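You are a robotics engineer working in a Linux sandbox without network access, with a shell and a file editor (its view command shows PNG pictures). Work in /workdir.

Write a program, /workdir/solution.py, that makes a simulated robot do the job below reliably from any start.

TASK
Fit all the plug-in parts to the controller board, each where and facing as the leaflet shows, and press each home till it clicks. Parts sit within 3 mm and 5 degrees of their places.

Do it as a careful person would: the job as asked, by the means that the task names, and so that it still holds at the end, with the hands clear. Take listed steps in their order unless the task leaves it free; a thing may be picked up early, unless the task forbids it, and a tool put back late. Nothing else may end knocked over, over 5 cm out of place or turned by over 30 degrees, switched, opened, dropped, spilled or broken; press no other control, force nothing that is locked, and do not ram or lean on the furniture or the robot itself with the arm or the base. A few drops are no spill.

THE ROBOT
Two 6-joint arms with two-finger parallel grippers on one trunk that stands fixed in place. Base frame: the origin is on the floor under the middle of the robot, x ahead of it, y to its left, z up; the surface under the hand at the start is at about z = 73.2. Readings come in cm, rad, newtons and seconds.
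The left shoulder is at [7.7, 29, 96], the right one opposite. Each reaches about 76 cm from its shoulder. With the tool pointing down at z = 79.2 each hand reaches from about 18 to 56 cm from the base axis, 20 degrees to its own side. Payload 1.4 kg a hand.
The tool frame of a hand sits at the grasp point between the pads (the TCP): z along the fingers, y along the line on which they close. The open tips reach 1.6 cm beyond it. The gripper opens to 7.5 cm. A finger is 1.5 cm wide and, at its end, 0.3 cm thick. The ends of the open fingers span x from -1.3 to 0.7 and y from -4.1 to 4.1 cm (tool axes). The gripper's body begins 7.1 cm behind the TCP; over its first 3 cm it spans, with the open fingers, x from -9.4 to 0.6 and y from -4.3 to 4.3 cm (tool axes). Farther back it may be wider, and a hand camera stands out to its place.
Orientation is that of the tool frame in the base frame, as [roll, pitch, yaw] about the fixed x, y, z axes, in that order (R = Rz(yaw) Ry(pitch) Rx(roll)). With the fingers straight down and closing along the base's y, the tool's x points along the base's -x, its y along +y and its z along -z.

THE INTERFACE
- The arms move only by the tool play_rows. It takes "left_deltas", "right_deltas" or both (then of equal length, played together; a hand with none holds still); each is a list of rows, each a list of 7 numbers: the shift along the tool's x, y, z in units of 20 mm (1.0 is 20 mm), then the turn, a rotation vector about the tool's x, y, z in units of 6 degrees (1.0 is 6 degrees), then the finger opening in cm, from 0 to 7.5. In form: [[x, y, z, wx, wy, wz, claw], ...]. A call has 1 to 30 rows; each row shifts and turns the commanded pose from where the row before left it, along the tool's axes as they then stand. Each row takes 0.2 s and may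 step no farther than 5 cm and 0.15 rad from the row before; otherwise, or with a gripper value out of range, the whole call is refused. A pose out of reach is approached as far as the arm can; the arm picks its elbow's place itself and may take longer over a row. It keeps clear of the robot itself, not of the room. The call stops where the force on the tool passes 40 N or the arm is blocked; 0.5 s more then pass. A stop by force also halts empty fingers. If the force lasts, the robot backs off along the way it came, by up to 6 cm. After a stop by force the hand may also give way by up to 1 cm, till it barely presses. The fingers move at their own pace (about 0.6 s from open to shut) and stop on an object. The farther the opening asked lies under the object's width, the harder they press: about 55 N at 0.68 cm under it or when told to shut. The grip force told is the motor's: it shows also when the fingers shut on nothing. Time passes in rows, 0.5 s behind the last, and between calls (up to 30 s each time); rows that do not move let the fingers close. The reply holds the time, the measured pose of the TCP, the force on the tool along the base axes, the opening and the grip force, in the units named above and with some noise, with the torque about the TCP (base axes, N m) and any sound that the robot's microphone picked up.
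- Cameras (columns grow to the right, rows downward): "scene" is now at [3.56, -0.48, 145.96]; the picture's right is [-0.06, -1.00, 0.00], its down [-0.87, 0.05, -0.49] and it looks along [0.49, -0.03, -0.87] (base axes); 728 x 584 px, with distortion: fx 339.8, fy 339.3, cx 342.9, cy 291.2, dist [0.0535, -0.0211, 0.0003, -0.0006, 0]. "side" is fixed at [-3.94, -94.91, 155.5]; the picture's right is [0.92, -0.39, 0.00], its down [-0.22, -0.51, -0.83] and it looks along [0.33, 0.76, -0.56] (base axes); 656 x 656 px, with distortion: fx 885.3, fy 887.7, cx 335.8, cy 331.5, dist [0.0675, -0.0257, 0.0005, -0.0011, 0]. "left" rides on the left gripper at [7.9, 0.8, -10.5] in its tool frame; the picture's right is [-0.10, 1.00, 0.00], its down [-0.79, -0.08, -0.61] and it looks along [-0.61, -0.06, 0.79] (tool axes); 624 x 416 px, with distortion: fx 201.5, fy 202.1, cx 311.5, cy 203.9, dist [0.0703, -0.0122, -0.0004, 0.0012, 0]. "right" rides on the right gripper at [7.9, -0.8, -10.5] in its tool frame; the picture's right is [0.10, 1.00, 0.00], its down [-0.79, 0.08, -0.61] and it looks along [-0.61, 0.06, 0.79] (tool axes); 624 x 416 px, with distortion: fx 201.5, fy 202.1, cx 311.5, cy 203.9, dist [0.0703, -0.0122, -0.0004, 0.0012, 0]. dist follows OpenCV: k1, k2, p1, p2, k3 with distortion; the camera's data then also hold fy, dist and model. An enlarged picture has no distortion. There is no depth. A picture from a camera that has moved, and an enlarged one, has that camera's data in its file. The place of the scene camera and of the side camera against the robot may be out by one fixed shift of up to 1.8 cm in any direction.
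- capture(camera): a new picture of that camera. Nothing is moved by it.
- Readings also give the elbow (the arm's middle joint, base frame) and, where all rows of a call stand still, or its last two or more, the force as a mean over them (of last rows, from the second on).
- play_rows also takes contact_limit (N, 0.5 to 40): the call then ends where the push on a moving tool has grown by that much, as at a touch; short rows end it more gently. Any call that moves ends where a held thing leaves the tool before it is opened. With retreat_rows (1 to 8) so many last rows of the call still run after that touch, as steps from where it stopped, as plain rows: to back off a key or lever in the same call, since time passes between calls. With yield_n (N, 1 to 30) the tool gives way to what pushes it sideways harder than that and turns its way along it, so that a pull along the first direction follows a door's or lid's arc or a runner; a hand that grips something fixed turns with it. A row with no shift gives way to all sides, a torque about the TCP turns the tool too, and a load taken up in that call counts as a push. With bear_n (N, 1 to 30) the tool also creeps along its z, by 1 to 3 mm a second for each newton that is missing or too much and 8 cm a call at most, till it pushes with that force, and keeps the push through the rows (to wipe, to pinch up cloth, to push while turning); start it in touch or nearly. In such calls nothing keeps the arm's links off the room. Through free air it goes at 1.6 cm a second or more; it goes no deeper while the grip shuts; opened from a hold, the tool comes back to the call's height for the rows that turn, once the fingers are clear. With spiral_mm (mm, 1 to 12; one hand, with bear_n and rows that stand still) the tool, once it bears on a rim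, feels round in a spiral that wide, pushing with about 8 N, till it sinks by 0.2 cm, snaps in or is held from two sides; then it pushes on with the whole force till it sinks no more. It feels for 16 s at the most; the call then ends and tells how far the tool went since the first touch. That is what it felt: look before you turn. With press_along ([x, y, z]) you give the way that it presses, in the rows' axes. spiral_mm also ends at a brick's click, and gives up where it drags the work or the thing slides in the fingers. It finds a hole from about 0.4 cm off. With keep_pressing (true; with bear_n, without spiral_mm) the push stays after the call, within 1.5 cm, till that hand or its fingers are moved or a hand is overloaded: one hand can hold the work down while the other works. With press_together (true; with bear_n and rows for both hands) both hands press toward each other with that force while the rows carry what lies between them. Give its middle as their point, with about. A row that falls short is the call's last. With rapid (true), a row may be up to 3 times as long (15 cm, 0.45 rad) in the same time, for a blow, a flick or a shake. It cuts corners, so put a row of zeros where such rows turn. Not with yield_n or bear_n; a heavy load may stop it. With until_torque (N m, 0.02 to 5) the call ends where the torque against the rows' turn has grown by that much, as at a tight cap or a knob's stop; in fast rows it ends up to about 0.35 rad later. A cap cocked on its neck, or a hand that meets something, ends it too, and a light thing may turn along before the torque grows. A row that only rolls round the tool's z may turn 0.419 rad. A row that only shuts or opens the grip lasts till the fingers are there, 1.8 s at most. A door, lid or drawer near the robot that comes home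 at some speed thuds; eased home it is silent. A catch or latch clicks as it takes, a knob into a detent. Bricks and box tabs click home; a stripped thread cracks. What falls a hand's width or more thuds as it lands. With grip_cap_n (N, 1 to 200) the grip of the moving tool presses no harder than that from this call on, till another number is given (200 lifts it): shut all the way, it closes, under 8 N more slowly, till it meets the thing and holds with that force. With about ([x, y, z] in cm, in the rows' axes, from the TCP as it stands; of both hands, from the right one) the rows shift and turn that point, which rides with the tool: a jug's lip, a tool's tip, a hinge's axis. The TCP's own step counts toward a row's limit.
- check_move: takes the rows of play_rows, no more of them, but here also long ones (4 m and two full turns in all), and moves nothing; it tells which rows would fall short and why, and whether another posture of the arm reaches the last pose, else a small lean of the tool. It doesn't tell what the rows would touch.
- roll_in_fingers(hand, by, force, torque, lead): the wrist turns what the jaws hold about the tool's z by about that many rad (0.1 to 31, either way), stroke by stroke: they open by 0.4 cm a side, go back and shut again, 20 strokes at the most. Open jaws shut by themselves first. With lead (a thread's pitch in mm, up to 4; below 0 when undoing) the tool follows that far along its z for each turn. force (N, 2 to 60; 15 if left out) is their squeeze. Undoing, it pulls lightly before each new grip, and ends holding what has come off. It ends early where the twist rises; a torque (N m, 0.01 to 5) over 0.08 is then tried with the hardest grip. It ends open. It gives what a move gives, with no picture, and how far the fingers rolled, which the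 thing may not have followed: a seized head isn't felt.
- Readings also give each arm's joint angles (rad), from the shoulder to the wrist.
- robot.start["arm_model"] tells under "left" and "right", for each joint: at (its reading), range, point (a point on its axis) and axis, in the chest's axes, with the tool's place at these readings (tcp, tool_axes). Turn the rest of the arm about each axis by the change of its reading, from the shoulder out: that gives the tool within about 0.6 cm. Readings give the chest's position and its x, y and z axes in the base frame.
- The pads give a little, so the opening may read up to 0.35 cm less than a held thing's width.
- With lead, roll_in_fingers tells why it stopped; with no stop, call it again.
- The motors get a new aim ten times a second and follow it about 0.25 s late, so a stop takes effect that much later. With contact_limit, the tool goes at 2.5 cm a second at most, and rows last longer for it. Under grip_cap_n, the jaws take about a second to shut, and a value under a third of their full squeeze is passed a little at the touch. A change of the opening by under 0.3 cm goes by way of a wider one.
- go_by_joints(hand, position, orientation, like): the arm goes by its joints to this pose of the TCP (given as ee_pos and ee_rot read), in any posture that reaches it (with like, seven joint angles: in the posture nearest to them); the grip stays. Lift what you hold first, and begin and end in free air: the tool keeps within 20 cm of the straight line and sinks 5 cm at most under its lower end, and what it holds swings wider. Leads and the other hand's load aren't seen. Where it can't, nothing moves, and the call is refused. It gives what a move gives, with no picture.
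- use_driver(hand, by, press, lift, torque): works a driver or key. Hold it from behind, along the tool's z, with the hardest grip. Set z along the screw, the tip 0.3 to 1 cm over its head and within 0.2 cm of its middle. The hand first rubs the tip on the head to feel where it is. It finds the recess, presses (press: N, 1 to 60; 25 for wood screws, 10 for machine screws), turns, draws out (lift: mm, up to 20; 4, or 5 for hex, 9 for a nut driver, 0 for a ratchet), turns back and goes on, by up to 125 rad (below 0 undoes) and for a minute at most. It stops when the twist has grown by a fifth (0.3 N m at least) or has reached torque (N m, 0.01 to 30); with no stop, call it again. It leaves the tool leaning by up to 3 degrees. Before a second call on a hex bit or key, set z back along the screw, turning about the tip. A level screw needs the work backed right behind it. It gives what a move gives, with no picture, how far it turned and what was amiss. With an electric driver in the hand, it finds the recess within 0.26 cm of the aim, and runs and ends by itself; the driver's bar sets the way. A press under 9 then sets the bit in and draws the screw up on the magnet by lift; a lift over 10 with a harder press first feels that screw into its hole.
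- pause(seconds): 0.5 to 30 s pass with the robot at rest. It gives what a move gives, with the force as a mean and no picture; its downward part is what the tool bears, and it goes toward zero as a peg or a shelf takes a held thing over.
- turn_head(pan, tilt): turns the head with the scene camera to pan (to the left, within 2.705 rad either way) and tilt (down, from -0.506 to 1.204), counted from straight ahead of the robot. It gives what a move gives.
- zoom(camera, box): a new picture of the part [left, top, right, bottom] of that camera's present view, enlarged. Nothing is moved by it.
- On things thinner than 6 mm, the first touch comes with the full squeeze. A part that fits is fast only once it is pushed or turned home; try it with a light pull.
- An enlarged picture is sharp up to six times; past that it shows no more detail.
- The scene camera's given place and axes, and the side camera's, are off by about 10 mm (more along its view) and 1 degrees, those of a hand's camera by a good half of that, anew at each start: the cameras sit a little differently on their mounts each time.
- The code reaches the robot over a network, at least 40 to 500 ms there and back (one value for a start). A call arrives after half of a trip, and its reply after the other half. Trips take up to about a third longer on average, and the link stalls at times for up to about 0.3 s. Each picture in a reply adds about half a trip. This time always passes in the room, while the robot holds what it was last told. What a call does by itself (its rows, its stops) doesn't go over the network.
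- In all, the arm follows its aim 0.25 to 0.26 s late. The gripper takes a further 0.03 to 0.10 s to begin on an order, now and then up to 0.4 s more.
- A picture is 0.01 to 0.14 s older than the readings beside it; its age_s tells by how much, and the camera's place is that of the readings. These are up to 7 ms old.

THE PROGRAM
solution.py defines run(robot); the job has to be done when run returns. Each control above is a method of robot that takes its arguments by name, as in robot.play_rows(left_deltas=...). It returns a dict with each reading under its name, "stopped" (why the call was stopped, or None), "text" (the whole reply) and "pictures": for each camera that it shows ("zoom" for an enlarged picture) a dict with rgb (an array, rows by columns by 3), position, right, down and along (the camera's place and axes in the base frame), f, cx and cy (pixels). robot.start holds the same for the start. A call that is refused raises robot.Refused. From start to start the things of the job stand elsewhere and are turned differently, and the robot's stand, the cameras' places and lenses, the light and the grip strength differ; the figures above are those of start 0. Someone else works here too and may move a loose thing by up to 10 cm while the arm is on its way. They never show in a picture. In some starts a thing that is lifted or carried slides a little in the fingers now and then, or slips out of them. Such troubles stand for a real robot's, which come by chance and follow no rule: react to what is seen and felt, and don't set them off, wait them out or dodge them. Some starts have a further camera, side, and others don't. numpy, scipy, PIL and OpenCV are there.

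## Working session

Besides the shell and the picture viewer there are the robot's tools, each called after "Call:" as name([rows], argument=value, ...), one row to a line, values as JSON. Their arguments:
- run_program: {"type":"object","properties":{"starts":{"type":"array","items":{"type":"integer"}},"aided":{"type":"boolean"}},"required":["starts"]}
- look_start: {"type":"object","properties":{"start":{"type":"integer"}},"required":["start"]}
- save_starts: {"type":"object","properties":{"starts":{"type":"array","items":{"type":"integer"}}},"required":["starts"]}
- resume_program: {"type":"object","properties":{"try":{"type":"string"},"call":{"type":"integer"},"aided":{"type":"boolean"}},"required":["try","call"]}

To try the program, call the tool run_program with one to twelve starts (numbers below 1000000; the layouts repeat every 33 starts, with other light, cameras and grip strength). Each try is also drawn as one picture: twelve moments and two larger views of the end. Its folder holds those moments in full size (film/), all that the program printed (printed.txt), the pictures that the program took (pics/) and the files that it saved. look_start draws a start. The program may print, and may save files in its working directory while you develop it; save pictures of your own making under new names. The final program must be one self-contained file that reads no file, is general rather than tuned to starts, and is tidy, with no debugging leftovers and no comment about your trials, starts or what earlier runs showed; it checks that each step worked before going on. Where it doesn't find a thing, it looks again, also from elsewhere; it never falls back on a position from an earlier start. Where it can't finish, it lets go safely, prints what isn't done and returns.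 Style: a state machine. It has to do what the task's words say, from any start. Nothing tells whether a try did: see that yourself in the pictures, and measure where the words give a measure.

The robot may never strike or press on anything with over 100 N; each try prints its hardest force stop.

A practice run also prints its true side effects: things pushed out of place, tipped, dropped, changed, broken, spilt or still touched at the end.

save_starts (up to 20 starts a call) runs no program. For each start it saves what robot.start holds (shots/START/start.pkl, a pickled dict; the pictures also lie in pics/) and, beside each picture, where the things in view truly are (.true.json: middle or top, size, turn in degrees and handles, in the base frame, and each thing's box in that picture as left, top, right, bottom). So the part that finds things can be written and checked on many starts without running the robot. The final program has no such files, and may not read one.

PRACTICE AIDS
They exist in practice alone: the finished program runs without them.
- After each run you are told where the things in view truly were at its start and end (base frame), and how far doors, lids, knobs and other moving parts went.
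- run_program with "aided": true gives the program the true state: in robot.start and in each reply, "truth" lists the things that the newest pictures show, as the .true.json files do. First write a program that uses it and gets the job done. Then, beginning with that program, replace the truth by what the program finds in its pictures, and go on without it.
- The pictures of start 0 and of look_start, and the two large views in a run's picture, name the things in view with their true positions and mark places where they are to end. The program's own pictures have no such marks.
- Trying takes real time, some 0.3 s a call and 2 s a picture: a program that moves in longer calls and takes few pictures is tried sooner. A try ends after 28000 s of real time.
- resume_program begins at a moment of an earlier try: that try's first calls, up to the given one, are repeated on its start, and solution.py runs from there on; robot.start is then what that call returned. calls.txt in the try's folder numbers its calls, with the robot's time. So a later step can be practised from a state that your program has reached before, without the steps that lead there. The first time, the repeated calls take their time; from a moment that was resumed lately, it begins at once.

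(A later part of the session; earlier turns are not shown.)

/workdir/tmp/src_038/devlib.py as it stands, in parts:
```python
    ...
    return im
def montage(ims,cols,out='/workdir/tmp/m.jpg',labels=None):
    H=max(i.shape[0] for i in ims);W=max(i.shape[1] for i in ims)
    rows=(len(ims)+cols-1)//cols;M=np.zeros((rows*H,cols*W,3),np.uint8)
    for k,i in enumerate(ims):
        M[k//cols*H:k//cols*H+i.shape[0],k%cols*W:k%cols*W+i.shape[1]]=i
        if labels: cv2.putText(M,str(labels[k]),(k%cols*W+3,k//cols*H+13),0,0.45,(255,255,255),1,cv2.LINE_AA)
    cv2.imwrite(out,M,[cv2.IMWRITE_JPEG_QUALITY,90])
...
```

Call:
run_program(starts=[82,86,87,88,89,91,92,94,95])

```text
start 82: the program ran to its end; ended at 1403 s after 1009 calls; force stops 1, the hardest at 40 N; side effects: none; picture: runs/038_start82/film.png
truly, at the start (base frame, cm): stepper driver middle [54.4, -1.8, 74.3], turned -85.0 degrees; stepper driver middle [52.6, 8.0, 74.3], turned -10.0 degrees; stepper driver middle [54.3, -12.7, 74.3], turned 103.0 degrees; stepper driver middle [30.9, -8.0, 74.3], turned -151.0 degrees; processor module middle [34.8, 0.2, 75.2], turned 55.0 degrees; relay middle [57.2, 24.0, 74.9], turned 54.0 degrees; memory card middle [49.8, 23.0, 75.0], turned -90.0 degrees; terminal plug middle [43.6, -16.4, 75.0], turned 48.0 degrees; terminal plug middle [54.7, -23.9, 74.2], turned -58.0 degrees; terminal plug middle [47.9, -17.6, 74.2], turned 160.0 degrees; flat fuse middle [54.0, -8.2, 73.4], turned 1.0 degrees; flat fuse middle [30.5, -26.1, 73.4], turned 54.0 degrees; fan bridge middle [49.1, -31.0, 75.8], turned -90.0 degrees; nozzle pack middle [42.5, 39.5, 74.1], turned -170.0 degrees; teal spares box lid flap middle [42.0, 51.0, 73.3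], turned to 0.0 degrees (shut 90.0, open 0.0); teal spares box right lid wing middle [31.8, 59.5, 73.3], turned to 0.0 degrees (shut 90.0, open 0.0)
truly, at the end (base frame, cm): stepper driver middle [46.1, -4.5, 76.6], turned -90.0 degrees; stepper driver middle [46.1, -1.5, 76.6], turned -90.0 degrees; stepper driver middle [46.1, -7.5, 76.6], turned -91.0 degrees; stepper driver middle [46.1, -10.5, 76.6], turned -90.0 degrees; processor module middle [42.1, -1.0, 76.4], turned -91.0 degrees; relay middle [42.1, -6.8, 77.1], turned -89.0 degrees; memory card middle [42.1, -11.8, 76.8], turned -89.0 degrees; terminal plug middle [37.8, 0.6, 76.5], turned -90.0 degrees; terminal plug middle [37.8, -2.6, 76.6], turned -90.0 degrees; terminal plug middle [37.8, -5.5, 76.5], turned -90.0 degrees; flat fuse middle [37.9, -9.1, 76.4], turned -90.0 degrees; flat fuse middle [37.9, -12.4, 76.4], turned 90.0 degrees; fan bridge middle [46.1, -6.0, 77.6], turned 90.0 degrees; teal spares box right lid wing middle [31.8, 59.5, 73.3], turned to 0.0 degrees (shut 90.0, open 0.0); teal spares box lid flap middle [42.0, 51.0, 73.3], turned to 0.0 degrees (shut 90.0, open 0.0); nozzle pack middle [42.5, 39.5, 74.1], turned -170.0 degrees
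truly, parts that move: teal spares box lid flap turns from 90 (shut) to 0 (open) degrees: 0 at the start, 0 to 0 on the way, 0 at the end; teal spares box right lid wing turns from 90 (shut) to 0 (open) degrees: 0 at the start, 0 to 0 on the way, 0 at the end
Fitted the blue driver (X).
Fitted the blue driver (Y).
Fitted the blue driver (Z).
Fitted the purple driver (E).
Setback: the processor doesn't find its socket
Fitted the processor (CPU).
Fitted the relay (HEAT).
Fitted the card (CARD).
Fitted the green plug (POWER).
Fitted the orange plug (BED).
Fitted the grey plug (FAN).
Setback: the red fuse doesn't find its socket
Fitted the red fuse (10 A).
Fitted the green fuse (30 A).
Fitted the bridge (posts).

start 86: the program ran to its end; ended at 1796 s after 981 calls; force stops 0; side effects: none; picture: runs/038_start86/film.png
truly, at the start (base frame, cm): stepper driver middle [57.2, 34.1, 74.3], turned 86.0 degrees; stepper driver middle [36.1, 16.2, 74.3], turned 89.0 degrees; stepper driver middle [39.4, -3.4, 75.3], turned -155.0 degrees; stepper driver middle [47.1, 17.6, 74.3], turned 84.0 degrees; processor module middle [28.2, 10.9, 74.1], turned -171.0 degrees; relay middle [68.0, 34.6, 74.9], turned -25.0 degrees; memory card middle [49.8, 33.0, 75.0], turned -90.0 degrees; terminal plug middle [56.6, -19.3, 74.2], turned 166.0 degrees; terminal plug middle [55.1, 8.7, 74.2], turned 8.0 degrees; terminal plug middle [53.3, -8.3, 74.2], turned -86.0 degrees; flat fuse middle [64.8, -17.4, 73.4], turned -87.0 degrees; flat fuse middle [34.5, -29.2, 73.4], turned -87.0 degrees; fan bridge middle [28.6, -15.3, 75.2], turned 64.0 degrees; nozzle pack middle [42.5, 49.5, 74.1], turned -170.0 degrees; controller board leaflet middle [68.1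, 8.3, 86.5], turned -91.0 degrees; scrap tray middle [45.5, -46.0, 74.6], turned -90.0 degrees
truly, at the end (base frame, cm): stepper driver middle [46.1, 5.5, 76.6], turned -90.0 degrees; stepper driver middle [46.1, 2.5, 76.6], turned -90.0 degrees; stepper driver middle [46.1, 8.5, 76.6], turned -89.0 degrees; stepper driver middle [46.1, -0.5, 76.6], turned -90.0 degrees; processor module middle [42.1, 9.0, 76.3], turned -90.0 degrees; relay middle [42.1, 3.2, 77.1], turned -90.0 degrees; memory card middle [42.1, -1.8, 76.8], turned -89.0 degrees; terminal plug middle [37.8, 10.6, 76.6], turned -90.0 degrees; terminal plug middle [37.8, 7.4, 76.5], turned -89.0 degrees; terminal plug middle [37.8, 4.5, 76.5], turned -90.0 degrees; flat fuse middle [70.2, -13.6, 73.5], turned 19.0 degrees; flat fuse middle [37.9, -2.4, 76.4], turned 90.0 degrees; fan bridge middle [46.1, 4.0, 77.6], turned 90.0 degrees; nozzle pack middle [42.5, 49.5, 74.1], turned -170.0 degrees; scrap tray middle [45.5, -46.0, 74.6], turned -90.0 degrees; teal spares box lid flap middle [42.0, 61.0, 73.3], turned to 0.0 degrees (shut 90.0, open 0.0)
truly, parts that move: teal spares box lid flap turns from 90 (shut) to 0 (open) degrees: 0 at the start, 0 to 0 on the way, 0 at the end; teal spares box right lid wing turns from 90 (shut) to 0 (open) degrees: 0 at the start, 0 to 0 on the way, 0 at the end
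Fitted the blue driver (X).
Fitted the blue driver (Y).
Fitted the blue driver (Z).
Fitted the purple driver (E).
Fitted the processor (CPU).
Setback: the fingers don't get round the relay
Setback: no steady view of the relay
Fitted the relay (HEAT).
Fitted the card (CARD).
Fitted the green plug (POWER).
Fitted the orange plug (BED).
Fitted the grey plug (FAN).
Setback: the fingers missed the red fuse
Setback: the fingers missed the red fuse
Setback: no way to pick up the red fuse
Setback: no way to pick up the red fuse
Setback: no way to pick up the red fuse
Setback: no way to pick up the red fuse
Setback: no way to pick up the red fuse
Setback: no way to pick up the red fuse
Fitted the green fuse (30 A).
Fitted the bridge (posts).
Not done: the red fuse (10 A).

start 87: the program ran to its end; ended at 1288 s after 746 calls; force stops 1, the hardest at 40 N; side effects: none; picture: runs/038_start87/film.png
truly, at the start (base frame, cm): stepper driver middle [57.1, 0.9, 74.3], turned -39.0 degrees; stepper driver middle [37.9, 25.1, 74.3], turned 18.0 degrees; stepper driver middle [59.2, -5.5, 74.3], turned 126.0 degrees; stepper driver middle [37.3, 13.1, 74.3], turned -32.0 degrees; processor module middle [48.9, 29.4, 74.1], turned -17.0 degrees; relay middle [34.5, -6.8, 74.9], turned -115.0 degrees; memory card middle [54.8, 18.0, 75.0], turned -90.0 degrees; terminal plug middle [59.3, -10.6, 74.2], turned 137.0 degrees; terminal plug middle [41.7, 2.3, 74.2], turned -168.0 degrees; terminal plug middle [33.9, -48.9, 74.0], turned -117.0 degrees; flat fuse middle [57.8, -19.4, 73.4], turned 167.0 degrees; flat fuse middle [33.9, -18.7, 73.4], turned 105.0 degrees; fan bridge middle [36.0, -31.8, 75.2], turned 55.0 degrees; teal spares box right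 lid wing middle [36.8, 54.5, 73.3], turned to 0.0 degrees (shut 90.0, open 0.0); teal spares box lid flap middle [47.0, 46.0, 73.3], turned to 0.0 degrees (shut 90.0, open 0.0); nozzle pack middle [47.5, 34.5, 74.1], turned -170.0 degrees
truly, at the end (base frame, cm): stepper driver middle [51.1, -6.5, 76.6], turned -90.0 degrees; stepper driver middle [51.1, -9.5, 76.6], turned -90.0 degrees; stepper driver middle [51.1, -12.5, 76.5], turned -90.0 degrees; stepper driver middle [51.1, -15.5, 76.6], turned -89.0 degrees; processor module middle [47.1, -6.0, 76.4], turned -90.0 degrees; relay middle [47.1, -11.8, 77.1], turned -90.0 degrees; memory card middle [47.1, -16.8, 76.8], turned -90.0 degrees; terminal plug middle [42.8, -4.4, 76.5], turned -90.0 degrees; terminal plug middle [42.7, -7.6, 76.5], turned -91.0 degrees; terminal plug middle [42.7, -10.5, 76.5], turned -90.0 degrees; flat fuse middle [42.9, -14.0, 76.4], turned -90.0 degrees; flat fuse middle [42.9, -17.5, 76.4], turned 90.0 degrees; fan bridge middle [51.1, -11.0, 77.6], turned 90.0 degrees; teal spares box right lid wing middle [36.8, 54.5, 73.3], turned to 0.0 degrees (shut 90.0, open 0.0); teal spares box right back ear middle [35.7, 64.2, 73.3], turned to 0.0 degrees (shut 90.0, open 0.0); teal spares box lid flap middle [47.0, 46.0, 73.3], turned to 0.0 degrees (shut 90.0, open 0.0)
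truly, parts that move: teal spares box right lid wing turns from 90 (shut) to 0 (open) degrees: 0 at the start, 0 to 0 on the way, 0 at the end; teal spares box lid flap turns from 90 (shut) to 0 (open) degrees: 0 at the start, 0 to 0 on the way, 0 at the end; teal spares box right back ear turns from 90 (shut) to 0 (open) degrees: 0 at the start, 0 to 0 on the way, 0 at the end; teal spares box lid turns from 90 (shut) to 0 (open) degrees: -0 at the start, -0 to -0 on the way, -0 at the end; teal spares box left lid wing turns from 90 (shut) to 0 (open) degrees: 0 at the start, 0 to 0 on the way, 0 at the end
Fitted the blue driver (X).
Fitted the blue driver (Y).
Fitted the blue driver (Z).
Fitted the purple driver (E).
Fitted the processor (CPU).
Fitted the relay (HEAT).
Fitted the card (CARD).
Setback: the green plug isn't where it was
Fitted the green plug (POWER).
Fitted the orange plug (BED).
Fitted the grey plug (FAN).
Fitted the red fuse (10 A).
Fitted the green fuse (30 A).
Fitted the bridge (posts).

start 88: the program ran to its end; ended at 1651 s after 980 calls; force stops 0; side effects: none; picture: runs/038_start88/film.png
truly, at the start (base frame, cm): stepper driver middle [48.6, -12.0, 74.3], turned -67.0 degrees; stepper driver middle [49.1, 0.9, 74.3], turned 76.0 degrees; stepper driver middle [30.5, -17.7, 75.1], turned 129.0 degrees; stepper driver middle [26.6, 2.0, 74.3], turned 46.0 degrees; processor module middle [38.8, 1.7, 74.4], turned -142.0 degrees; relay middle [30.2, 29.3, 74.0], turned -17.0 degrees; memory card middle [44.8, 18.0, 75.0], turned -90.0 degrees; terminal plug middle [19.8, -22.7, 74.2], turned -12.0 degrees; terminal plug middle [30.8, -48.9, 73.8], turned -72.0 degrees; terminal plug middle [49.9, -7.3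, 74.2], turned -67.0 degrees; flat fuse middle [27.2, -44.8, 73.4], turned 111.0 degrees; flat fuse middle [25.8, -36.8, 73.4], turned 141.0 degrees; fan bridge middle [42.5, -25.0, 75.2], turned 2.0 degrees; controller board leaflet middle [62.8, -4.9, 86.5], turned -90.0 degrees; nozzle pack middle [37.5, 34.5, 74.1], turned -170.0 degrees
truly, at the end (base frame, cm): stepper driver middle [41.1, -6.5, 76.6], turned -91.0 degrees; stepper driver middle [41.1, -9.5, 76.6], turned -90.0 degrees; stepper driver middle [41.1, -12.5, 76.5], turned -90.0 degrees; stepper driver middle [41.1, -15.5, 76.6], turned -90.0 degrees; processor module middle [37.1, -6.0, 76.4], turned -90.0 degrees; relay middle [37.0, -11.8, 77.1], turned -90.0 degrees; memory card middle [37.1, -16.8, 76.8], turned -90.0 degrees; terminal plug middle [32.8, -4.4, 76.6], turned -90.0 degrees; terminal plug middle [32.8, -7.6, 76.5], turned -90.0 degrees; terminal plug middle [32.7, -10.5, 76.5], turned -91.0 degrees; flat fuse middle [32.9, -14.0, 76.4], turned 90.0 degrees; flat fuse middle [32.9, -17.4, 76.4], turned 90.0 degrees; fan bridge middle [41.1, -11.0, 77.6], turned 90.0 degrees; teal spares box right lid wing middle [26.8, 54.5, 73.3], turned to 0.0 degrees (shut 90.0, open 0.0); teal spares box lid flap middle [37.0, 46.0, 73.3], turned to 0.0 degrees (shut 90.0, open 0.0); teal spares box lid middle [37.0, 54.8, 73.3], turned to -0.0 degrees (shut 90.0, open 0.0)
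truly, parts that move: teal spares box right lid wing turns from 90 (shut) to 0 (open) degrees: 0 at the start, 0 to 0 on the way, 0 at the end; teal spares box lid flap turns from 90 (shut) to 0 (open) degrees: 0 at the start, 0 to 0 on the way, 0 at the end; teal spares box lid turns from 90 (shut) to 0 (open) degrees: -0 at the start, -0 to -0 on the way, -0 at the end
Fitted the blue driver (X).
Setback: the fingers missed the blue driver
Fitted the blue driver (Y).
Fitted the blue driver (Z).
Setback: the fingers missed the purple driver
Fitted the purple driver (E).
Fitted the processor (CPU).
Fitted the relay (HEAT).
Fitted the card (CARD).
Fitted the green plug (POWER).
Fitted the orange plug (BED).
Fitted the grey plug (FAN).
Setback: the red fuse doesn't click
Fitted the red fuse (10 A).
Fitted the green fuse (30 A).
Fitted the bridge (posts).

start 89: the program ran to its end; ended at 1294 s after 771 calls; force stops 0; side effects: none; picture: runs/038_start89/film.png
truly, at the start (base frame, cm): stepper driver middle [51.8, 11.3, 74.3], turned 79.0 degrees; stepper driver middle [52.9, 16.6, 74.3], turned -156.0 degrees; stepper driver middle [39.3, 9.1, 75.1], turned 165.0 degrees; stepper driver middle [20.5, 7.5, 74.3], turned 97.0 degrees; processor module middle [35.5, 12.8, 74.4], turned -51.0 degrees; relay middle [20.4, -2.7, 74.9], turned 135.0 degrees; memory card middle [44.8, 28.0, 75.0], turned -90.0 degrees; terminal plug middle [22.5, -9.3, 74.2], turned 66.0 degrees; terminal plug middle [42.5, -38.8, 74.0], turned -107.0 degrees; terminal plug middle [52.2, -4.3, 74.2], turned 130.0 degrees; flat fuse middle [27.2, -12.8, 73.4], turned -124.0 degrees; flat fuse middle [39.3, -38.3, 73.9], turned 101.0 degrees; fan bridge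 middle [50.8, -33.4, 75.2], turned -76.0 degrees; nozzle pack middle [37.5, 44.5, 74.1], turned -170.0 degrees; controller board leaflet middle [66.7, 2.9, 86.5], turned -88.0 degrees
truly, at the end (base frame, cm): stepper driver middle [41.1, 3.5, 76.6], turned -90.0 degrees; stepper driver middle [41.1, 0.5, 76.6], turned -90.0 degrees; stepper driver middle [41.1, -2.5, 76.6], turned -90.0 degrees; stepper driver middle [41.1, -5.5, 76.6], turned -90.0 degrees; processor module middle [37.1, 4.0, 76.3], turned -90.0 degrees; relay middle [37.1, -1.8, 77.1], turned -91.0 degrees; memory card middle [37.1, -6.8, 76.8], turned -90.0 degrees; terminal plug middle [32.8, 5.6, 76.5], turned -90.0 degrees; terminal plug middle [32.8, 2.4, 76.5], turned -91.0 degrees; terminal plug middle [32.7, -0.5, 76.5], turned -91.0 degrees; flat fuse middle [32.9, -4.0, 76.4], turned -90.0 degrees; flat fuse middle [32.9, -7.4, 76.4], turned -90.0 degrees; fan bridge middle [41.1, -1.0, 77.6], turned 90.0 degrees; nozzle pack middle [37.5, 44.5, 74.1], turned -170.0 degrees; scrap tray middle [40.5, -51.0, 74.6], turned -90.0 degrees; teal spares box lid flap middle [37.0, 56.0, 73.3], turned to 0.0 degrees (shut 90.0, open 0.0)
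truly, parts that move: teal spares box lid flap turns from 90 (shut) to 0 (open) degrees: 0 at the start, 0 to 0 on the way, 0 at the end; teal spares box right lid wing turns from 90 (shut) to 0 (open) degrees: 0 at the start, 0 to 0 on the way, 0 at the end
Fitted the blue driver (X).
Fitted the blue driver (Y).
Fitted the blue driver (Z).
Setback: the fingers missed the purple driver
Fitted the purple driver (E).
Fitted the processor (CPU).
Fitted the relay (HEAT).
Fitted the card (CARD).
Fitted the green plug (POWER).
Fitted the orange plug (BED).
Setback: the fingers missed the grey plug
Fitted the grey plug (FAN).
Setback: the red fuse doesn't click
Fitted the red fuse (10 A).
Fitted the green fuse (30 A).
Fitted the bridge (posts).

start 91: the program ran to its end; ended at 1176 s after 769 calls; force stops 0; side effects: none; picture: runs/038_start91/film.png
truly, at the start (base frame, cm): stepper driver middle [41.5, 11.9, 75.3], turned 74.0 degrees; stepper driver middle [54.8, 16.6, 74.3], turned 67.0 degrees; stepper driver middle [48.2, -1.9, 75.3], turned -147.0 degrees; stepper driver middle [34.4, 31.1, 74.3], turned 78.0 degrees; processor module middle [27.5, 12.6, 74.1], turned 170.0 degrees; relay middle [39.6, 16.5, 74.9], turned -13.0 degrees; memory card middle [49.8, 33.0, 75.0], turned -90.0 degrees; terminal plug middle [63.4, -17.2, 74.2], turned 118.0 degrees; terminal plug middle [34.7, -8.0, 74.2], turned 115.0 degrees; terminal plug middle [45.9, -8.8, 73.9], turned 127.0 degrees; flat fuse middle [54.3, -3.9, 73.4], turned 64.0 degrees; flat fuse middle [53.4, -25.9, 73.4], turned 1.0 degrees; fan bridge middle [28.9, 0.2, 75.2], turned -92.0 degrees; scrap tray middle [45.5, -46.0, 74.6], turned -90.0 degrees; nozzle pack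 middle [42.5, 49.5, 74.1], turned -170.0 degrees; controller board leaflet middle [67.6, 16.0, 86.5], turned -91.0 degrees
truly, at the end (base frame, cm): stepper driver middle [46.1, 2.5, 76.6], turned -90.0 degrees; stepper driver middle [46.1, 5.5, 76.6], turned -90.0 degrees; stepper driver middle [46.1, 8.4, 76.6], turned -90.0 degrees; stepper driver middle [46.1, -0.5, 76.6], turned -90.0 degrees; processor module middle [42.1, 9.0, 76.3], turned -90.0 degrees; relay middle [42.1, 3.2, 77.1], turned -90.0 degrees; memory card middle [42.1, -1.8, 76.8], turned -90.0 degrees; terminal plug middle [37.8, 10.6, 76.5], turned -91.0 degrees; terminal plug middle [37.8, 7.4, 76.5], turned -91.0 degrees; terminal plug middle [37.7, 4.5, 76.5], turned -90.0 degrees; flat fuse middle [37.9, 1.0, 76.4], turned 90.0 degrees; flat fuse middle [37.9, -2.4, 76.4], turned 90.0 degrees; fan bridge middle [46.1, 4.0, 77.6], turned -90.0 degrees; nozzle pack middle [42.5, 49.5, 74.1], turned -170.0 degrees; scrap tray middle [45.5, -46.0, 74.6], turned -90.0 degrees; teal spares box right lid wing middle [31.8, 69.5, 73.3], turned to 0.0 degrees (shut 90.0, open 0.0)
truly, parts that move: teal spares box right lid wing turns from 90 (shut) to 0 (open) degrees: 0 at the start, 0 to 0 on the way, 0 at the end; teal spares box lid flap turns from 90 (shut) to 0 (open) degrees: 0 at the start, 0 to 0 on the way, 0 at the end
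Setback: the fingers don't get down beside the blue driver
Fitted the blue driver (X).
Setback: the blue driver isn't where it was
Fitted the blue driver (Y).
Fitted the blue driver (Z).
Fitted the purple driver (E).
Fitted the processor (CPU).
Fitted the relay (HEAT).
Fitted the card (CARD).
Fitted the green plug (POWER).
Fitted the orange plug (BED).
Fitted the grey plug (FAN).
Fitted the red fuse (10 A).
Setback: the fingers don't get down beside the green fuse
Fitted the green fuse (30 A).
Fitted the bridge (posts).

start 92: the program ran to its end; ended at 1270 s after 713 calls; force stops 0; side effects: none; picture: runs/038_start92/film.png
truly, at the start (base frame, cm): stepper driver middle [32.1, 35.7, 74.3], turned 89.0 degrees; stepper driver middle [50.6, -1.3, 74.3], turned 131.0 degrees; stepper driver middle [49.5, 6.5, 74.3], turned -107.0 degrees; stepper driver middle [22.4, -2.1, 74.3], turned 5.0 degrees; processor module middle [19.6, 31.0, 74.1], turned -124.0 degrees; relay middle [24.2, 22.2, 74.9], turned -58.0 degrees; memory card middle [44.8, 23.0, 75.0], turned -90.0 degrees; terminal plug middle [39.0, -21.0, 73.9], turned 87.0 degrees; terminal plug middle [20.3, -10.4, 74.2], turned 132.0 degrees; terminal plug middle [50.8, -16.8, 74.2], turned -46.0 degrees; flat fuse middle [49.1, -10.1, 73.4], turned 72.0 degrees; flat fuse middle [44.7, -5.4, 74.2], turned 65.0 degrees; fan bridge middle [48.1, -40.0, 75.2], turned -107.0 degrees; nozzle pack middle [37.5, 39.5, 74.1], turned -170.0 degrees; controller board leaflet middle [65.1, -5.3, 86.5], turned -84.0 degrees; teal spares box lid flap middle [37.0, 51.0, 73.3], turned to 0.0 degrees (shut 90.0, open 0.0)
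truly, at the end (base frame, cm): stepper driver middle [41.1, -7.5, 76.5], turned -90.0 degrees; stepper driver middle [41.1, -4.5, 76.6], turned -90.0 degrees; stepper driver middle [41.1, -1.5, 76.6], turned -90.0 degrees; stepper driver middle [41.1, -10.5, 76.6], turned -90.0 degrees; processor module middle [37.1, -1.0, 76.4], turned -90.0 degrees; relay middle [37.1, -6.8, 77.1], turned -90.0 degrees; memory card middle [37.1, -11.8, 76.8], turned -89.0 degrees; terminal plug middle [32.8, 0.6, 76.5], turned -90.0 degrees; terminal plug middle [32.8, -2.6, 76.5], turned -91.0 degrees; terminal plug middle [32.7, -5.5, 76.5], turned -91.0 degrees; flat fuse middle [32.9, -9.0, 76.4], turned 90.0 degrees; flat fuse middle [32.9, -12.4, 76.4], turned 90.0 degrees; fan bridge middle [41.1, -6.0, 77.6], turned 90.0 degrees; teal spares box right lid wing middle [26.8, 59.5, 73.3], turned to 0.0 degrees (shut 90.0, open 0.0); teal spares box lid flap middle [37.0, 51.0, 73.3], turned to 0.0 degrees (shut 90.0, open 0.0); nozzle pack middle [37.5, 39.5, 74.1], turned -170.0 degrees
truly, parts that move: teal spares box lid flap turns from 90 (shut) to 0 (open) degrees: 0 at the start, 0 to 0 on the way, 0 at the end; teal spares box right lid wing turns from 90 (shut) to 0 (open) degrees: 0 at the start, 0 to 0 on the way, 0 at the end
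Setback: the fingers don't get down beside the green fuse
Fitted the blue driver (X).
Fitted the blue driver (Y).
Fitted the blue driver (Z).
Fitted the purple driver (E).
Fitted the processor (CPU).
Fitted the relay (HEAT).
Fitted the card (CARD).
Fitted the green plug (POWER).
Fitted the orange plug (BED).
Fitted the grey plug (FAN).
Setback: the red fuse isn't where it was
Fitted the red fuse (10 A).
Fitted the green fuse (30 A).
Fitted the bridge (posts).

start 94: the program ran to its end; ended at 1225 s after 821 calls; force stops 0; side effects: none; picture: runs/038_start94/film.png
truly, at the start (base frame, cm): stepper driver middle [39.6, 3.0, 75.3], turned 167.0 degrees; stepper driver middle [39.2, 40.9, 74.3], turned -44.0 degrees; stepper driver middle [37.0, 8.5, 75.3], turned -175.0 degrees; stepper driver middle [68.4, 25.9, 74.3], turned -115.0 degrees; processor module middle [47.7, 40.6, 74.1], turned 24.0 degrees; relay middle [54.6, 18.5, 74.9], turned 131.0 degrees; memory card middle [49.8, 33.0, 75.0], turned -90.0 degrees; terminal plug middle [29.7, -31.3, 74.2], turned -17.0 degrees; terminal plug middle [55.8, -7.4, 74.2], turned -118.0 degrees; terminal plug middle [23.2, -8.2, 74.2], turned 34.0 degrees; flat fuse middle [55.0, 5.5, 73.4], turned 74.0 degrees; flat fuse middle [34.3, -8.8, 73.4], turned 145.0 degrees; fan bridge middle [49.1, -21.0, 75.8], turned -90.0 degrees
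truly, at the end (base frame, cm): stepper driver middle [46.1, 2.5, 76.6], turned -90.0 degrees; stepper driver middle [46.1, 8.5, 76.6], turned -90.0 degrees; stepper driver middle [46.1, 5.5, 76.6], turned -90.0 degrees; stepper driver middle [46.1, -0.5, 76.6], turned -90.0 degrees; processor module middle [42.1, 9.0, 76.4], turned -90.0 degrees; relay middle [42.2, 3.2, 77.1], turned -90.0 degrees; memory card middle [42.1, -1.8, 76.8], turned -90.0 degrees; terminal plug middle [37.8, 10.6, 76.5], turned -90.0 degrees; terminal plug middle [37.8, 7.4, 76.5], turned -93.0 degrees; terminal plug middle [37.8, 4.5, 76.6], turned -90.0 degrees; flat fuse middle [37.9, 1.0, 76.4], turned 90.0 degrees; flat fuse middle [37.9, -2.4, 76.4], turned 90.0 degrees; fan bridge middle [46.1, 4.0, 77.6], turned -90.0 degrees; nozzle pack middle [42.5, 49.5, 74.1], turned -170.0 degrees; teal spares box lid flap middle [42.0, 61.0, 73.3], turned to 0.0 degrees (shut 90.0, open 0.0); scrap tray middle [45.5, -46.0, 74.6], turned -90.0 degrees
truly, parts that move: teal spares box lid flap turns from 90 (shut) to 0 (open) degrees: 0 at the start, 0 to 0 on the way, 0 at the end; teal spares box right lid wing turns from 90 (shut) to 0 (open) degrees: 0 at the start, 0 to 0 on the way, 0 at the end; teal spares box lid turns from 90 (shut) to 0 (open) degrees: -0 at the start, -0 to -0 on the way, -0 at the end; teal spares box left lid wing turns from 90 (shut) to 0 (open) degrees: 0 at the start, 0 to 0 on the way, 0 at the end
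Fitted the blue driver (X).
Setback: the blue driver isn't where it was
Fitted the blue driver (Y).
Fitted the blue driver (Z).
Setback: the fingers don't get round the purple driver
Fitted the purple driver (E).
Fitted the processor (CPU).
Fitted the relay (HEAT).
Fitted the card (CARD).
Fitted the green plug (POWER).
Fitted the orange plug (BED).
Fitted the grey plug (FAN).
Fitted the red fuse (10 A).
Fitted the green fuse (30 A).
Fitted the bridge (posts).

start 95: the program ran to its end; ended at 1208 s after 759 calls; force stops 0; side effects: none; picture: runs/038_start95/film.png
truly, at the start (base frame, cm): stepper driver middle [22.9, 9.7, 74.3], turned -123.0 degrees; stepper driver middle [48.7, 29.0, 74.3], turned -55.0 degrees; stepper driver middle [30.4, 11.2, 74.3], turned 122.0 degrees; stepper driver middle [48.7, 19.1, 74.3], turned 104.0 degrees; processor module middle [21.9, 31.6, 74.1], turned -149.0 degrees; relay middle [49.7, 36.4, 74.0], turned 81.0 degrees; memory card middle [44.8, 28.0, 75.0], turned -90.0 degrees; terminal plug middle [32.0, -36.1, 73.9], turned 104.0 degrees; terminal plug middle [56.8, -26.2, 74.2], turned -48.0 degrees; terminal plug middle [42.9, -14.6, 74.2], turned 23.0 degrees; flat fuse middle [49.0, 6.1, 73.4], turned -68.0 degrees; flat fuse middle [49.8, -33.5, 73.4], turned -78.0 degrees; fan bridge middle [29.1, -8.3, 75.2], turned -70.0 degrees; nozzle pack middle [37.5, 44.5, 74.1], turned -170.0 degrees; controller board leaflet middle [62.7, -0.6, 86.5], turned -86.0 degrees; teal spares box lid flap middle [37.0, 56.0, 73.3], turned to 0.0 degrees (shut 90.0, open 0.0)
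truly, at the end (base frame, cm): stepper driver middle [41.1, -2.5, 76.6], turned -90.0 degrees; stepper driver middle [41.1, 3.5, 76.6], turned -90.0 degrees; stepper driver middle [41.1, 0.5, 76.6], turned -89.0 degrees; stepper driver middle [41.1, -5.5, 76.6], turned -91.0 degrees; processor module middle [37.1, 4.0, 76.3], turned -90.0 degrees; relay middle [37.1, -1.8, 77.1], turned -90.0 degrees; memory card middle [37.1, -6.8, 76.8], turned -90.0 degrees; terminal plug middle [32.8, 5.6, 76.5], turned -90.0 degrees; terminal plug middle [32.8, 2.4, 76.5], turned -90.0 degrees; terminal plug middle [32.8, -0.5, 76.5], turned -90.0 degrees; flat fuse middle [32.9, -4.0, 76.4], turned 90.0 degrees; flat fuse middle [32.9, -7.4, 76.4], turned -90.0 degrees; fan bridge middle [41.1, -1.0, 77.6], turned -90.0 degrees; scrap tray middle [40.5, -51.0, 74.6], turned -90.0 degrees; nozzle pack middle [37.5, 44.5, 74.1], turned -170.0 degrees; teal spares box lid flap middle [37.0, 56.0, 73.3], turned to 0.0 degrees (shut 90.0, open 0.0)
truly, parts that move: teal spares box lid flap turns from 90 (shut) to 0 (open) degrees: 0 at the start, 0 to 0 on the way, 0 at the end; teal spares box right lid wing turns from 90 (shut) to 0 (open) degrees: 0 at the start, 0 to 0 on the way, 0 at the end; teal spares box left lid wing turns from 90 (shut) to 0 (open) degrees: 0 at the start, 0 to 0 on the way, 0 at the end
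Fitted the blue driver (X).
Fitted the blue driver (Y).
Fitted the blue driver (Z).
Fitted the purple driver (E).
Fitted the processor (CPU).
Setback: the relay isn't where it was
Fitted the relay (HEAT).
Fitted the card (CARD).
Setback: the fingers missed the green plug
Setback: the fingers missed the green plug
Fitted the green plug (POWER).
Fitted the orange plug (BED).
Fitted the grey plug (FAN).
Fitted the red fuse (10 A).
Fitted the green fuse (30 A).
Fitted the bridge (posts).
```

```bash
cd /workdir; awk '{if($2>m)m=$2; if($3>p)p=$3}END{print m,p}' tmp/mem.log; ls runs/038_start86 runs/038_start86/film; head -5 runs/038_start86/calls.txt; ls runs/038_start86/pics | wc -l; grep -n "grip_cap_n" runs/038_start86/calls.txt | cut -c1-150 | tail -12; cat view.py
```

```text
line 343:
runs/038_start86:
calls.txt
film
film.png
pics
printed.txt
solution.py

runs/038_start86/film:
00_0s.png
01_52s.png
02_108s.png
03_176s.png
04_284s.png
05_440s.png
06_601s.png
07_843s.png
08_1043s.png
09_1286s.png
10_1503s.png
11_1796s.png
1 1.6 s go_by_joints
2 3.5 s go_by_joints
3 4.9 s turn_head
4 5.2 s zoom
5 5.6 s zoom
522
"""view.py run out.jpg size cols n1 n2 ... : overlays of hand pictures (prefix r: raw, w: whole)"""
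import sys;sys.path.insert(0,'/workdir/src')
from devlib import *
import job
from job import *
run=glob.glob('/workdir/runs/%s*'%sys.argv[1])[0];size=int(sys.argv[3]);cols=int(sys.argv[4])
L=pickle.load(open(run+'/log.pkl','rb'));log={e['n']:e for e in L['log']}
def picture_of(run,n):
    F=sorted((f for f in glob.glob(run+'/pics/*.png') if not os.path.basename(f).startswith('000')),key=lambda f:int(os.path.basename(f).split('_')[0]))
    calls=[l.split()[:4] for l in open(run+'/calls.txt')]
    ns=[int(c[0].strip('.:')) for c in calls if len(c)>1 and any(w.startswith(('zoom','capture')) for w in c[1:])]
    return load(F[ns.index(n)])
if __name__=='__main__':
    ims=[]
    for a in sys.argv[5:]:
        n=int(a.lstrip('rw'));e=log[n];p=picture_of(run,n);items=[]
        if e['kind']:
            m=KINDS[e['kind']].model
            if 'C2' in e: items.append((m,e['C2']))
            elif e.get('found') is not None: items.append((m,inv(e['camera'])@e['found']))
            elif e.get('got') is not None: items.append((m,e['got']))
            elif e['T'] is not None: items.append((m,inv(e['camera'])@e['T']))
        if 'w' in a or not items: lo=np.zeros(2,int);hi=p.size
        else:
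            uv=p.project(apply(items[0][1],m.outline));c=(uv.min(0)+uv.max(0))/2;h=np.ptp(uv,axis=0).max()*0.85
            lo=np.clip(c-h,0,p.size-60).astype(int);hi=np.clip(c+h,lo+60,p.size).astype(int)
        if 'board' in e: items.append((board_with([STEPS[k] for k in e['fitted']]),e['board']))
        s=size/max(hi-lo)
        im=cv2.resize(p.rgb[lo[1]:hi[1],lo[0]:hi[0],::-1],None,fx=s,fy=s,interpolation=cv2.INTER_CUBIC)
        hulls=gripper_hulls(inv(e['mount']),e['width']);p.blockers=hulls[:1]+hulls[3:]
        if 'r' not in a:
            for k,(m,C) in enumerate(items):
                E=Edges(m,p,C,3);p.blockers.append((m,C))
                for q in (p.project(apply(C,E.P))-lo+.5)*s-.5: cv2.circle(im,(int(q[0]*16),int(q[1]*16)),12,[(0,255,255),(255,0,255)][k],-1,cv2.LINE_AA,4)
        ims.append(im)
    montage(ims,cols,'/workdir/tmp/'+sys.argv[2],sys.argv[5:])
```

View /workdir/runs/038_start86/film.png

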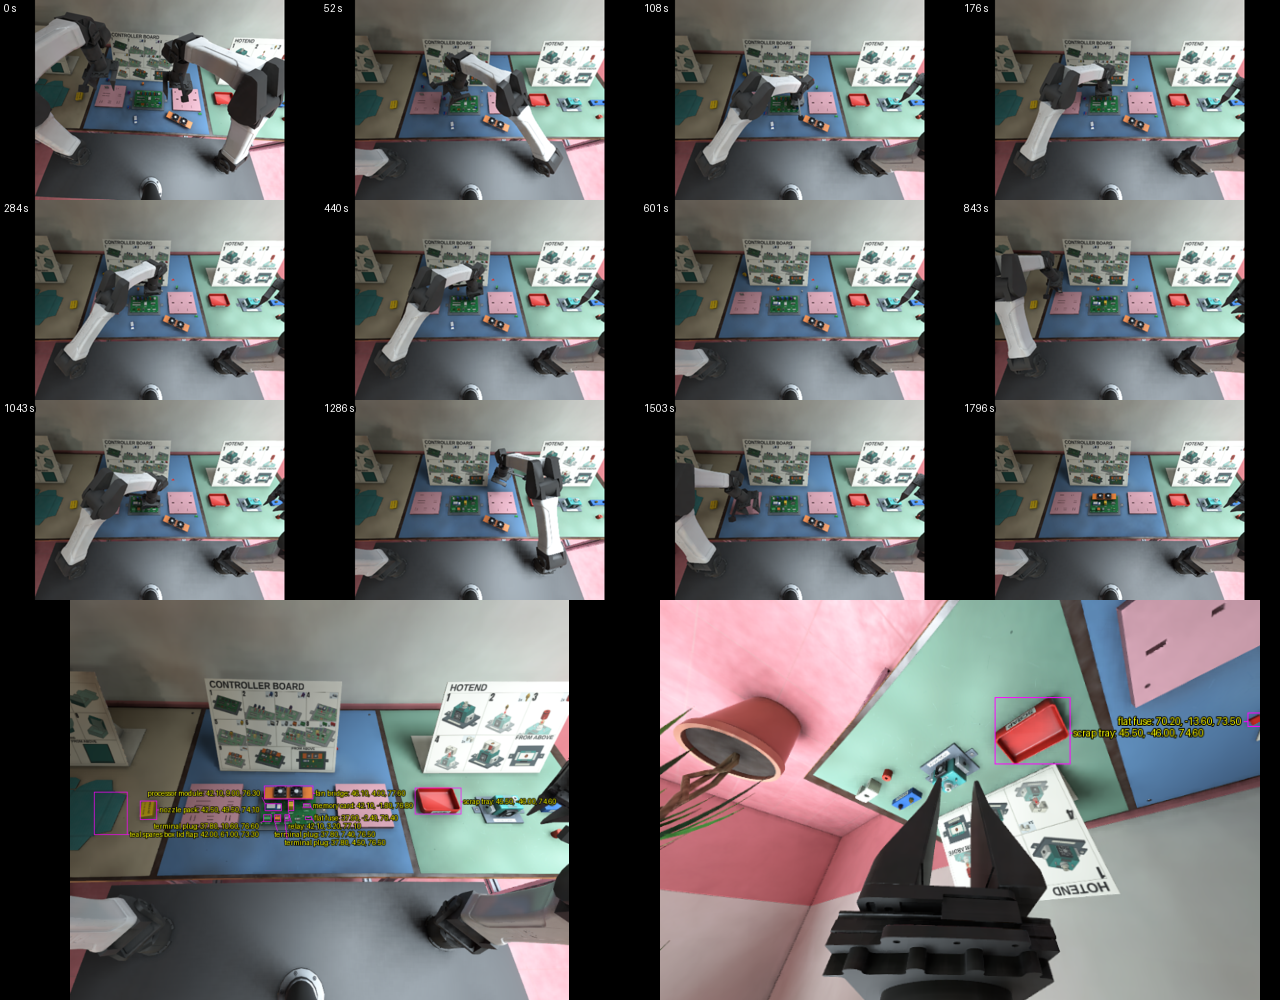

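```bash
cd /workdir; tail -3 tmp/mem.log; cat tmp/mem.log | awk '$2+0>m{m=$2} $3+0>p{p=$3}END{print m,p}'; cat > pics.py <<'EOF'
"""pics.py run size cols n... : raw pictures of calls"""
import sys,glob,os,cv2,numpy as np
run=glob.glob('/workdir/runs/%s*'%sys.argv[1])[0];size=int(sys.argv[2]);cols=int(sys.argv[3])
F=sorted((f for f in glob.glob(run+'/pics/*.png') if not os.path.basename(f).startswith('000')),key=lambda f:int(os.path.basename(f).split('_')[0]))
calls=[l.split() for l in open(run+'/calls.txt')]
ns=[int(c[0]) for c in calls if len(c)>3 and c[3].startswith(('zoom','capture'))]
ims=[]
for a in sys.argv[4:]:
    im=cv2.imread(F[ns.index(int(a))]);im=cv2.resize(im,(size,size*2//3),interpolation=cv2.INTER_AREA);cv2.putText(im,a,(5,20),0,.7,(0,255,255),2);ims.append(im)
while len(ims)%cols: ims.append(ims[0]*0)
cv2.imwrite('/workdir/tmp/m.jpg',np.vstack([np.hstack(ims[i:i+cols]) for i in range(0,len(ims),cols)]))
EOF
awk '$2>1120 && $2<1420' runs/038_start86/calls.txt | awk '{printf "%s:%d:%s ", $1,$2,substr($4,1,1)}'
```

```text
bash: line 343: setsid: command not found
 343:
658:1120:t 659:1121:z 660:1121:z 661:1121:z 662:1122:z 663:1122:z 664:1123:z 665:1123:z 666:1123:z 667:1137:p 668:1137:z 669:1144:c 670:1147:p 671:1149:p 672:1150:p 673:1152:p 674:1153:p 675:1154:p 676:1155:p 677:1156:p 678:1158:p 679:1159:p 680:1161:p 681:1161:z 682:1162:p 683:1166:p 684:1167:p 685:1169:p 686:1174:p 687:1176:t 688:1176:z 689:1176:z 690:1177:z 691:1177:z 692:1178:z 693:1178:z 694:1179:z 695:1179:z 696:1190:p 697:1190:z 698:1195:p 699:1196:z 700:1200:p 701:1200:z 702:1206:p 703:1207:z 704:1212:p 705:1213:z 706:1218:p 707:1223:p 708:1224:z 709:1229:p 710:1229:z 711:1235:p 712:1236:z 713:1240:p 714:1241:z 715:1248:p 716:1249:z 717:1257:p 718:1259:p 719:1263:p 720:1265:t 721:1265:z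 722:1265:z 723:1266:z 724:1266:z 725:1267:z 726:1267:z 727:1268:z 728:1268:z 729:1278:p 730:1278:z 731:1286:p 732:1288:p 733:1292:p 734:1294:t 735:1294:z 736:1294:z 737:1295:z 738:1295:z 739:1296:z 740:1296:z 741:1297:z 742:1297:z 743:1307:p 744:1308:z 745:1311:p 746:1312:z 747:1317:p 748:1317:z 749:1322:p 750:1322:z 751:1328:p 752:1329:z 753:1333:p 754:1337:p 755:1337:z 756:1344:p 757:1348:p 758:1348:z 759:1353:p 760:1354:z 761:1360:p 762:1360:z 763:1365:p 764:1369:p 765:1370:z 766:1377:p 767:1377:z 768:1383:p 769:1383:z 770:1390:p 771:1390:z 772:1395:p 773:1397:t 774:1397:z 775:1397:z 776:1398:z 777:1398:z 778:1399:z 779:1399:z 780:1400:z 781:1400:z 782:1410:p 783:1410:z 784:1416:p 785:1418:p 
```

```bash
cd /workdir; awk '$1>590 && $1<660' runs/038_start86/calls.txt | awk '{printf "%s:%d:%s ", $1,$2,substr($4,1,1)}'; python pics.py 038_start86 400 3 $(awk '$1>615 && $1<658 && $4=="zoom"{print $1}' runs/038_start86/calls.txt | tail -5) 668 681 730 716
```

```text
591:995:p 592:996:p 593:998:p 594:1000:p 595:1002:p 596:1002:z 597:1008:p 598:1010:p 599:1011:p 600:1012:p 601:1014:p 602:1018:p 603:1023:p 604:1023:z 605:1024:c 606:1026:p 607:1027:p 608:1029:p 609:1030:p 610:1031:p 611:1032:p 612:1034:p 613:1036:p 614:1037:z 615:1040:p 616:1041:z 617:1043:p 618:1044:p 619:1045:p 620:1047:p 621:1048:p 622:1049:p 623:1050:z 624:1051:p 625:1053:p 626:1054:p 627:1056:p 628:1057:p 629:1057:z 630:1059:p 631:1061:p 632:1062:p 633:1063:p 634:1065:p 635:1066:p 636:1068:p 637:1070:p 638:1070:z 639:1081:p 640:1086:p 641:1087:z 642:1093:c 643:1095:p 644:1096:p 645:1097:p 646:1099:p 647:1100:p 648:1101:p 649:1102:p 650:1104:p 651:1105:p 652:1105:z 653:1107:p 654:1110:p 655:1112:p 656:1114:p 657:1119:p 658:1120:t 659:1121:z 
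```

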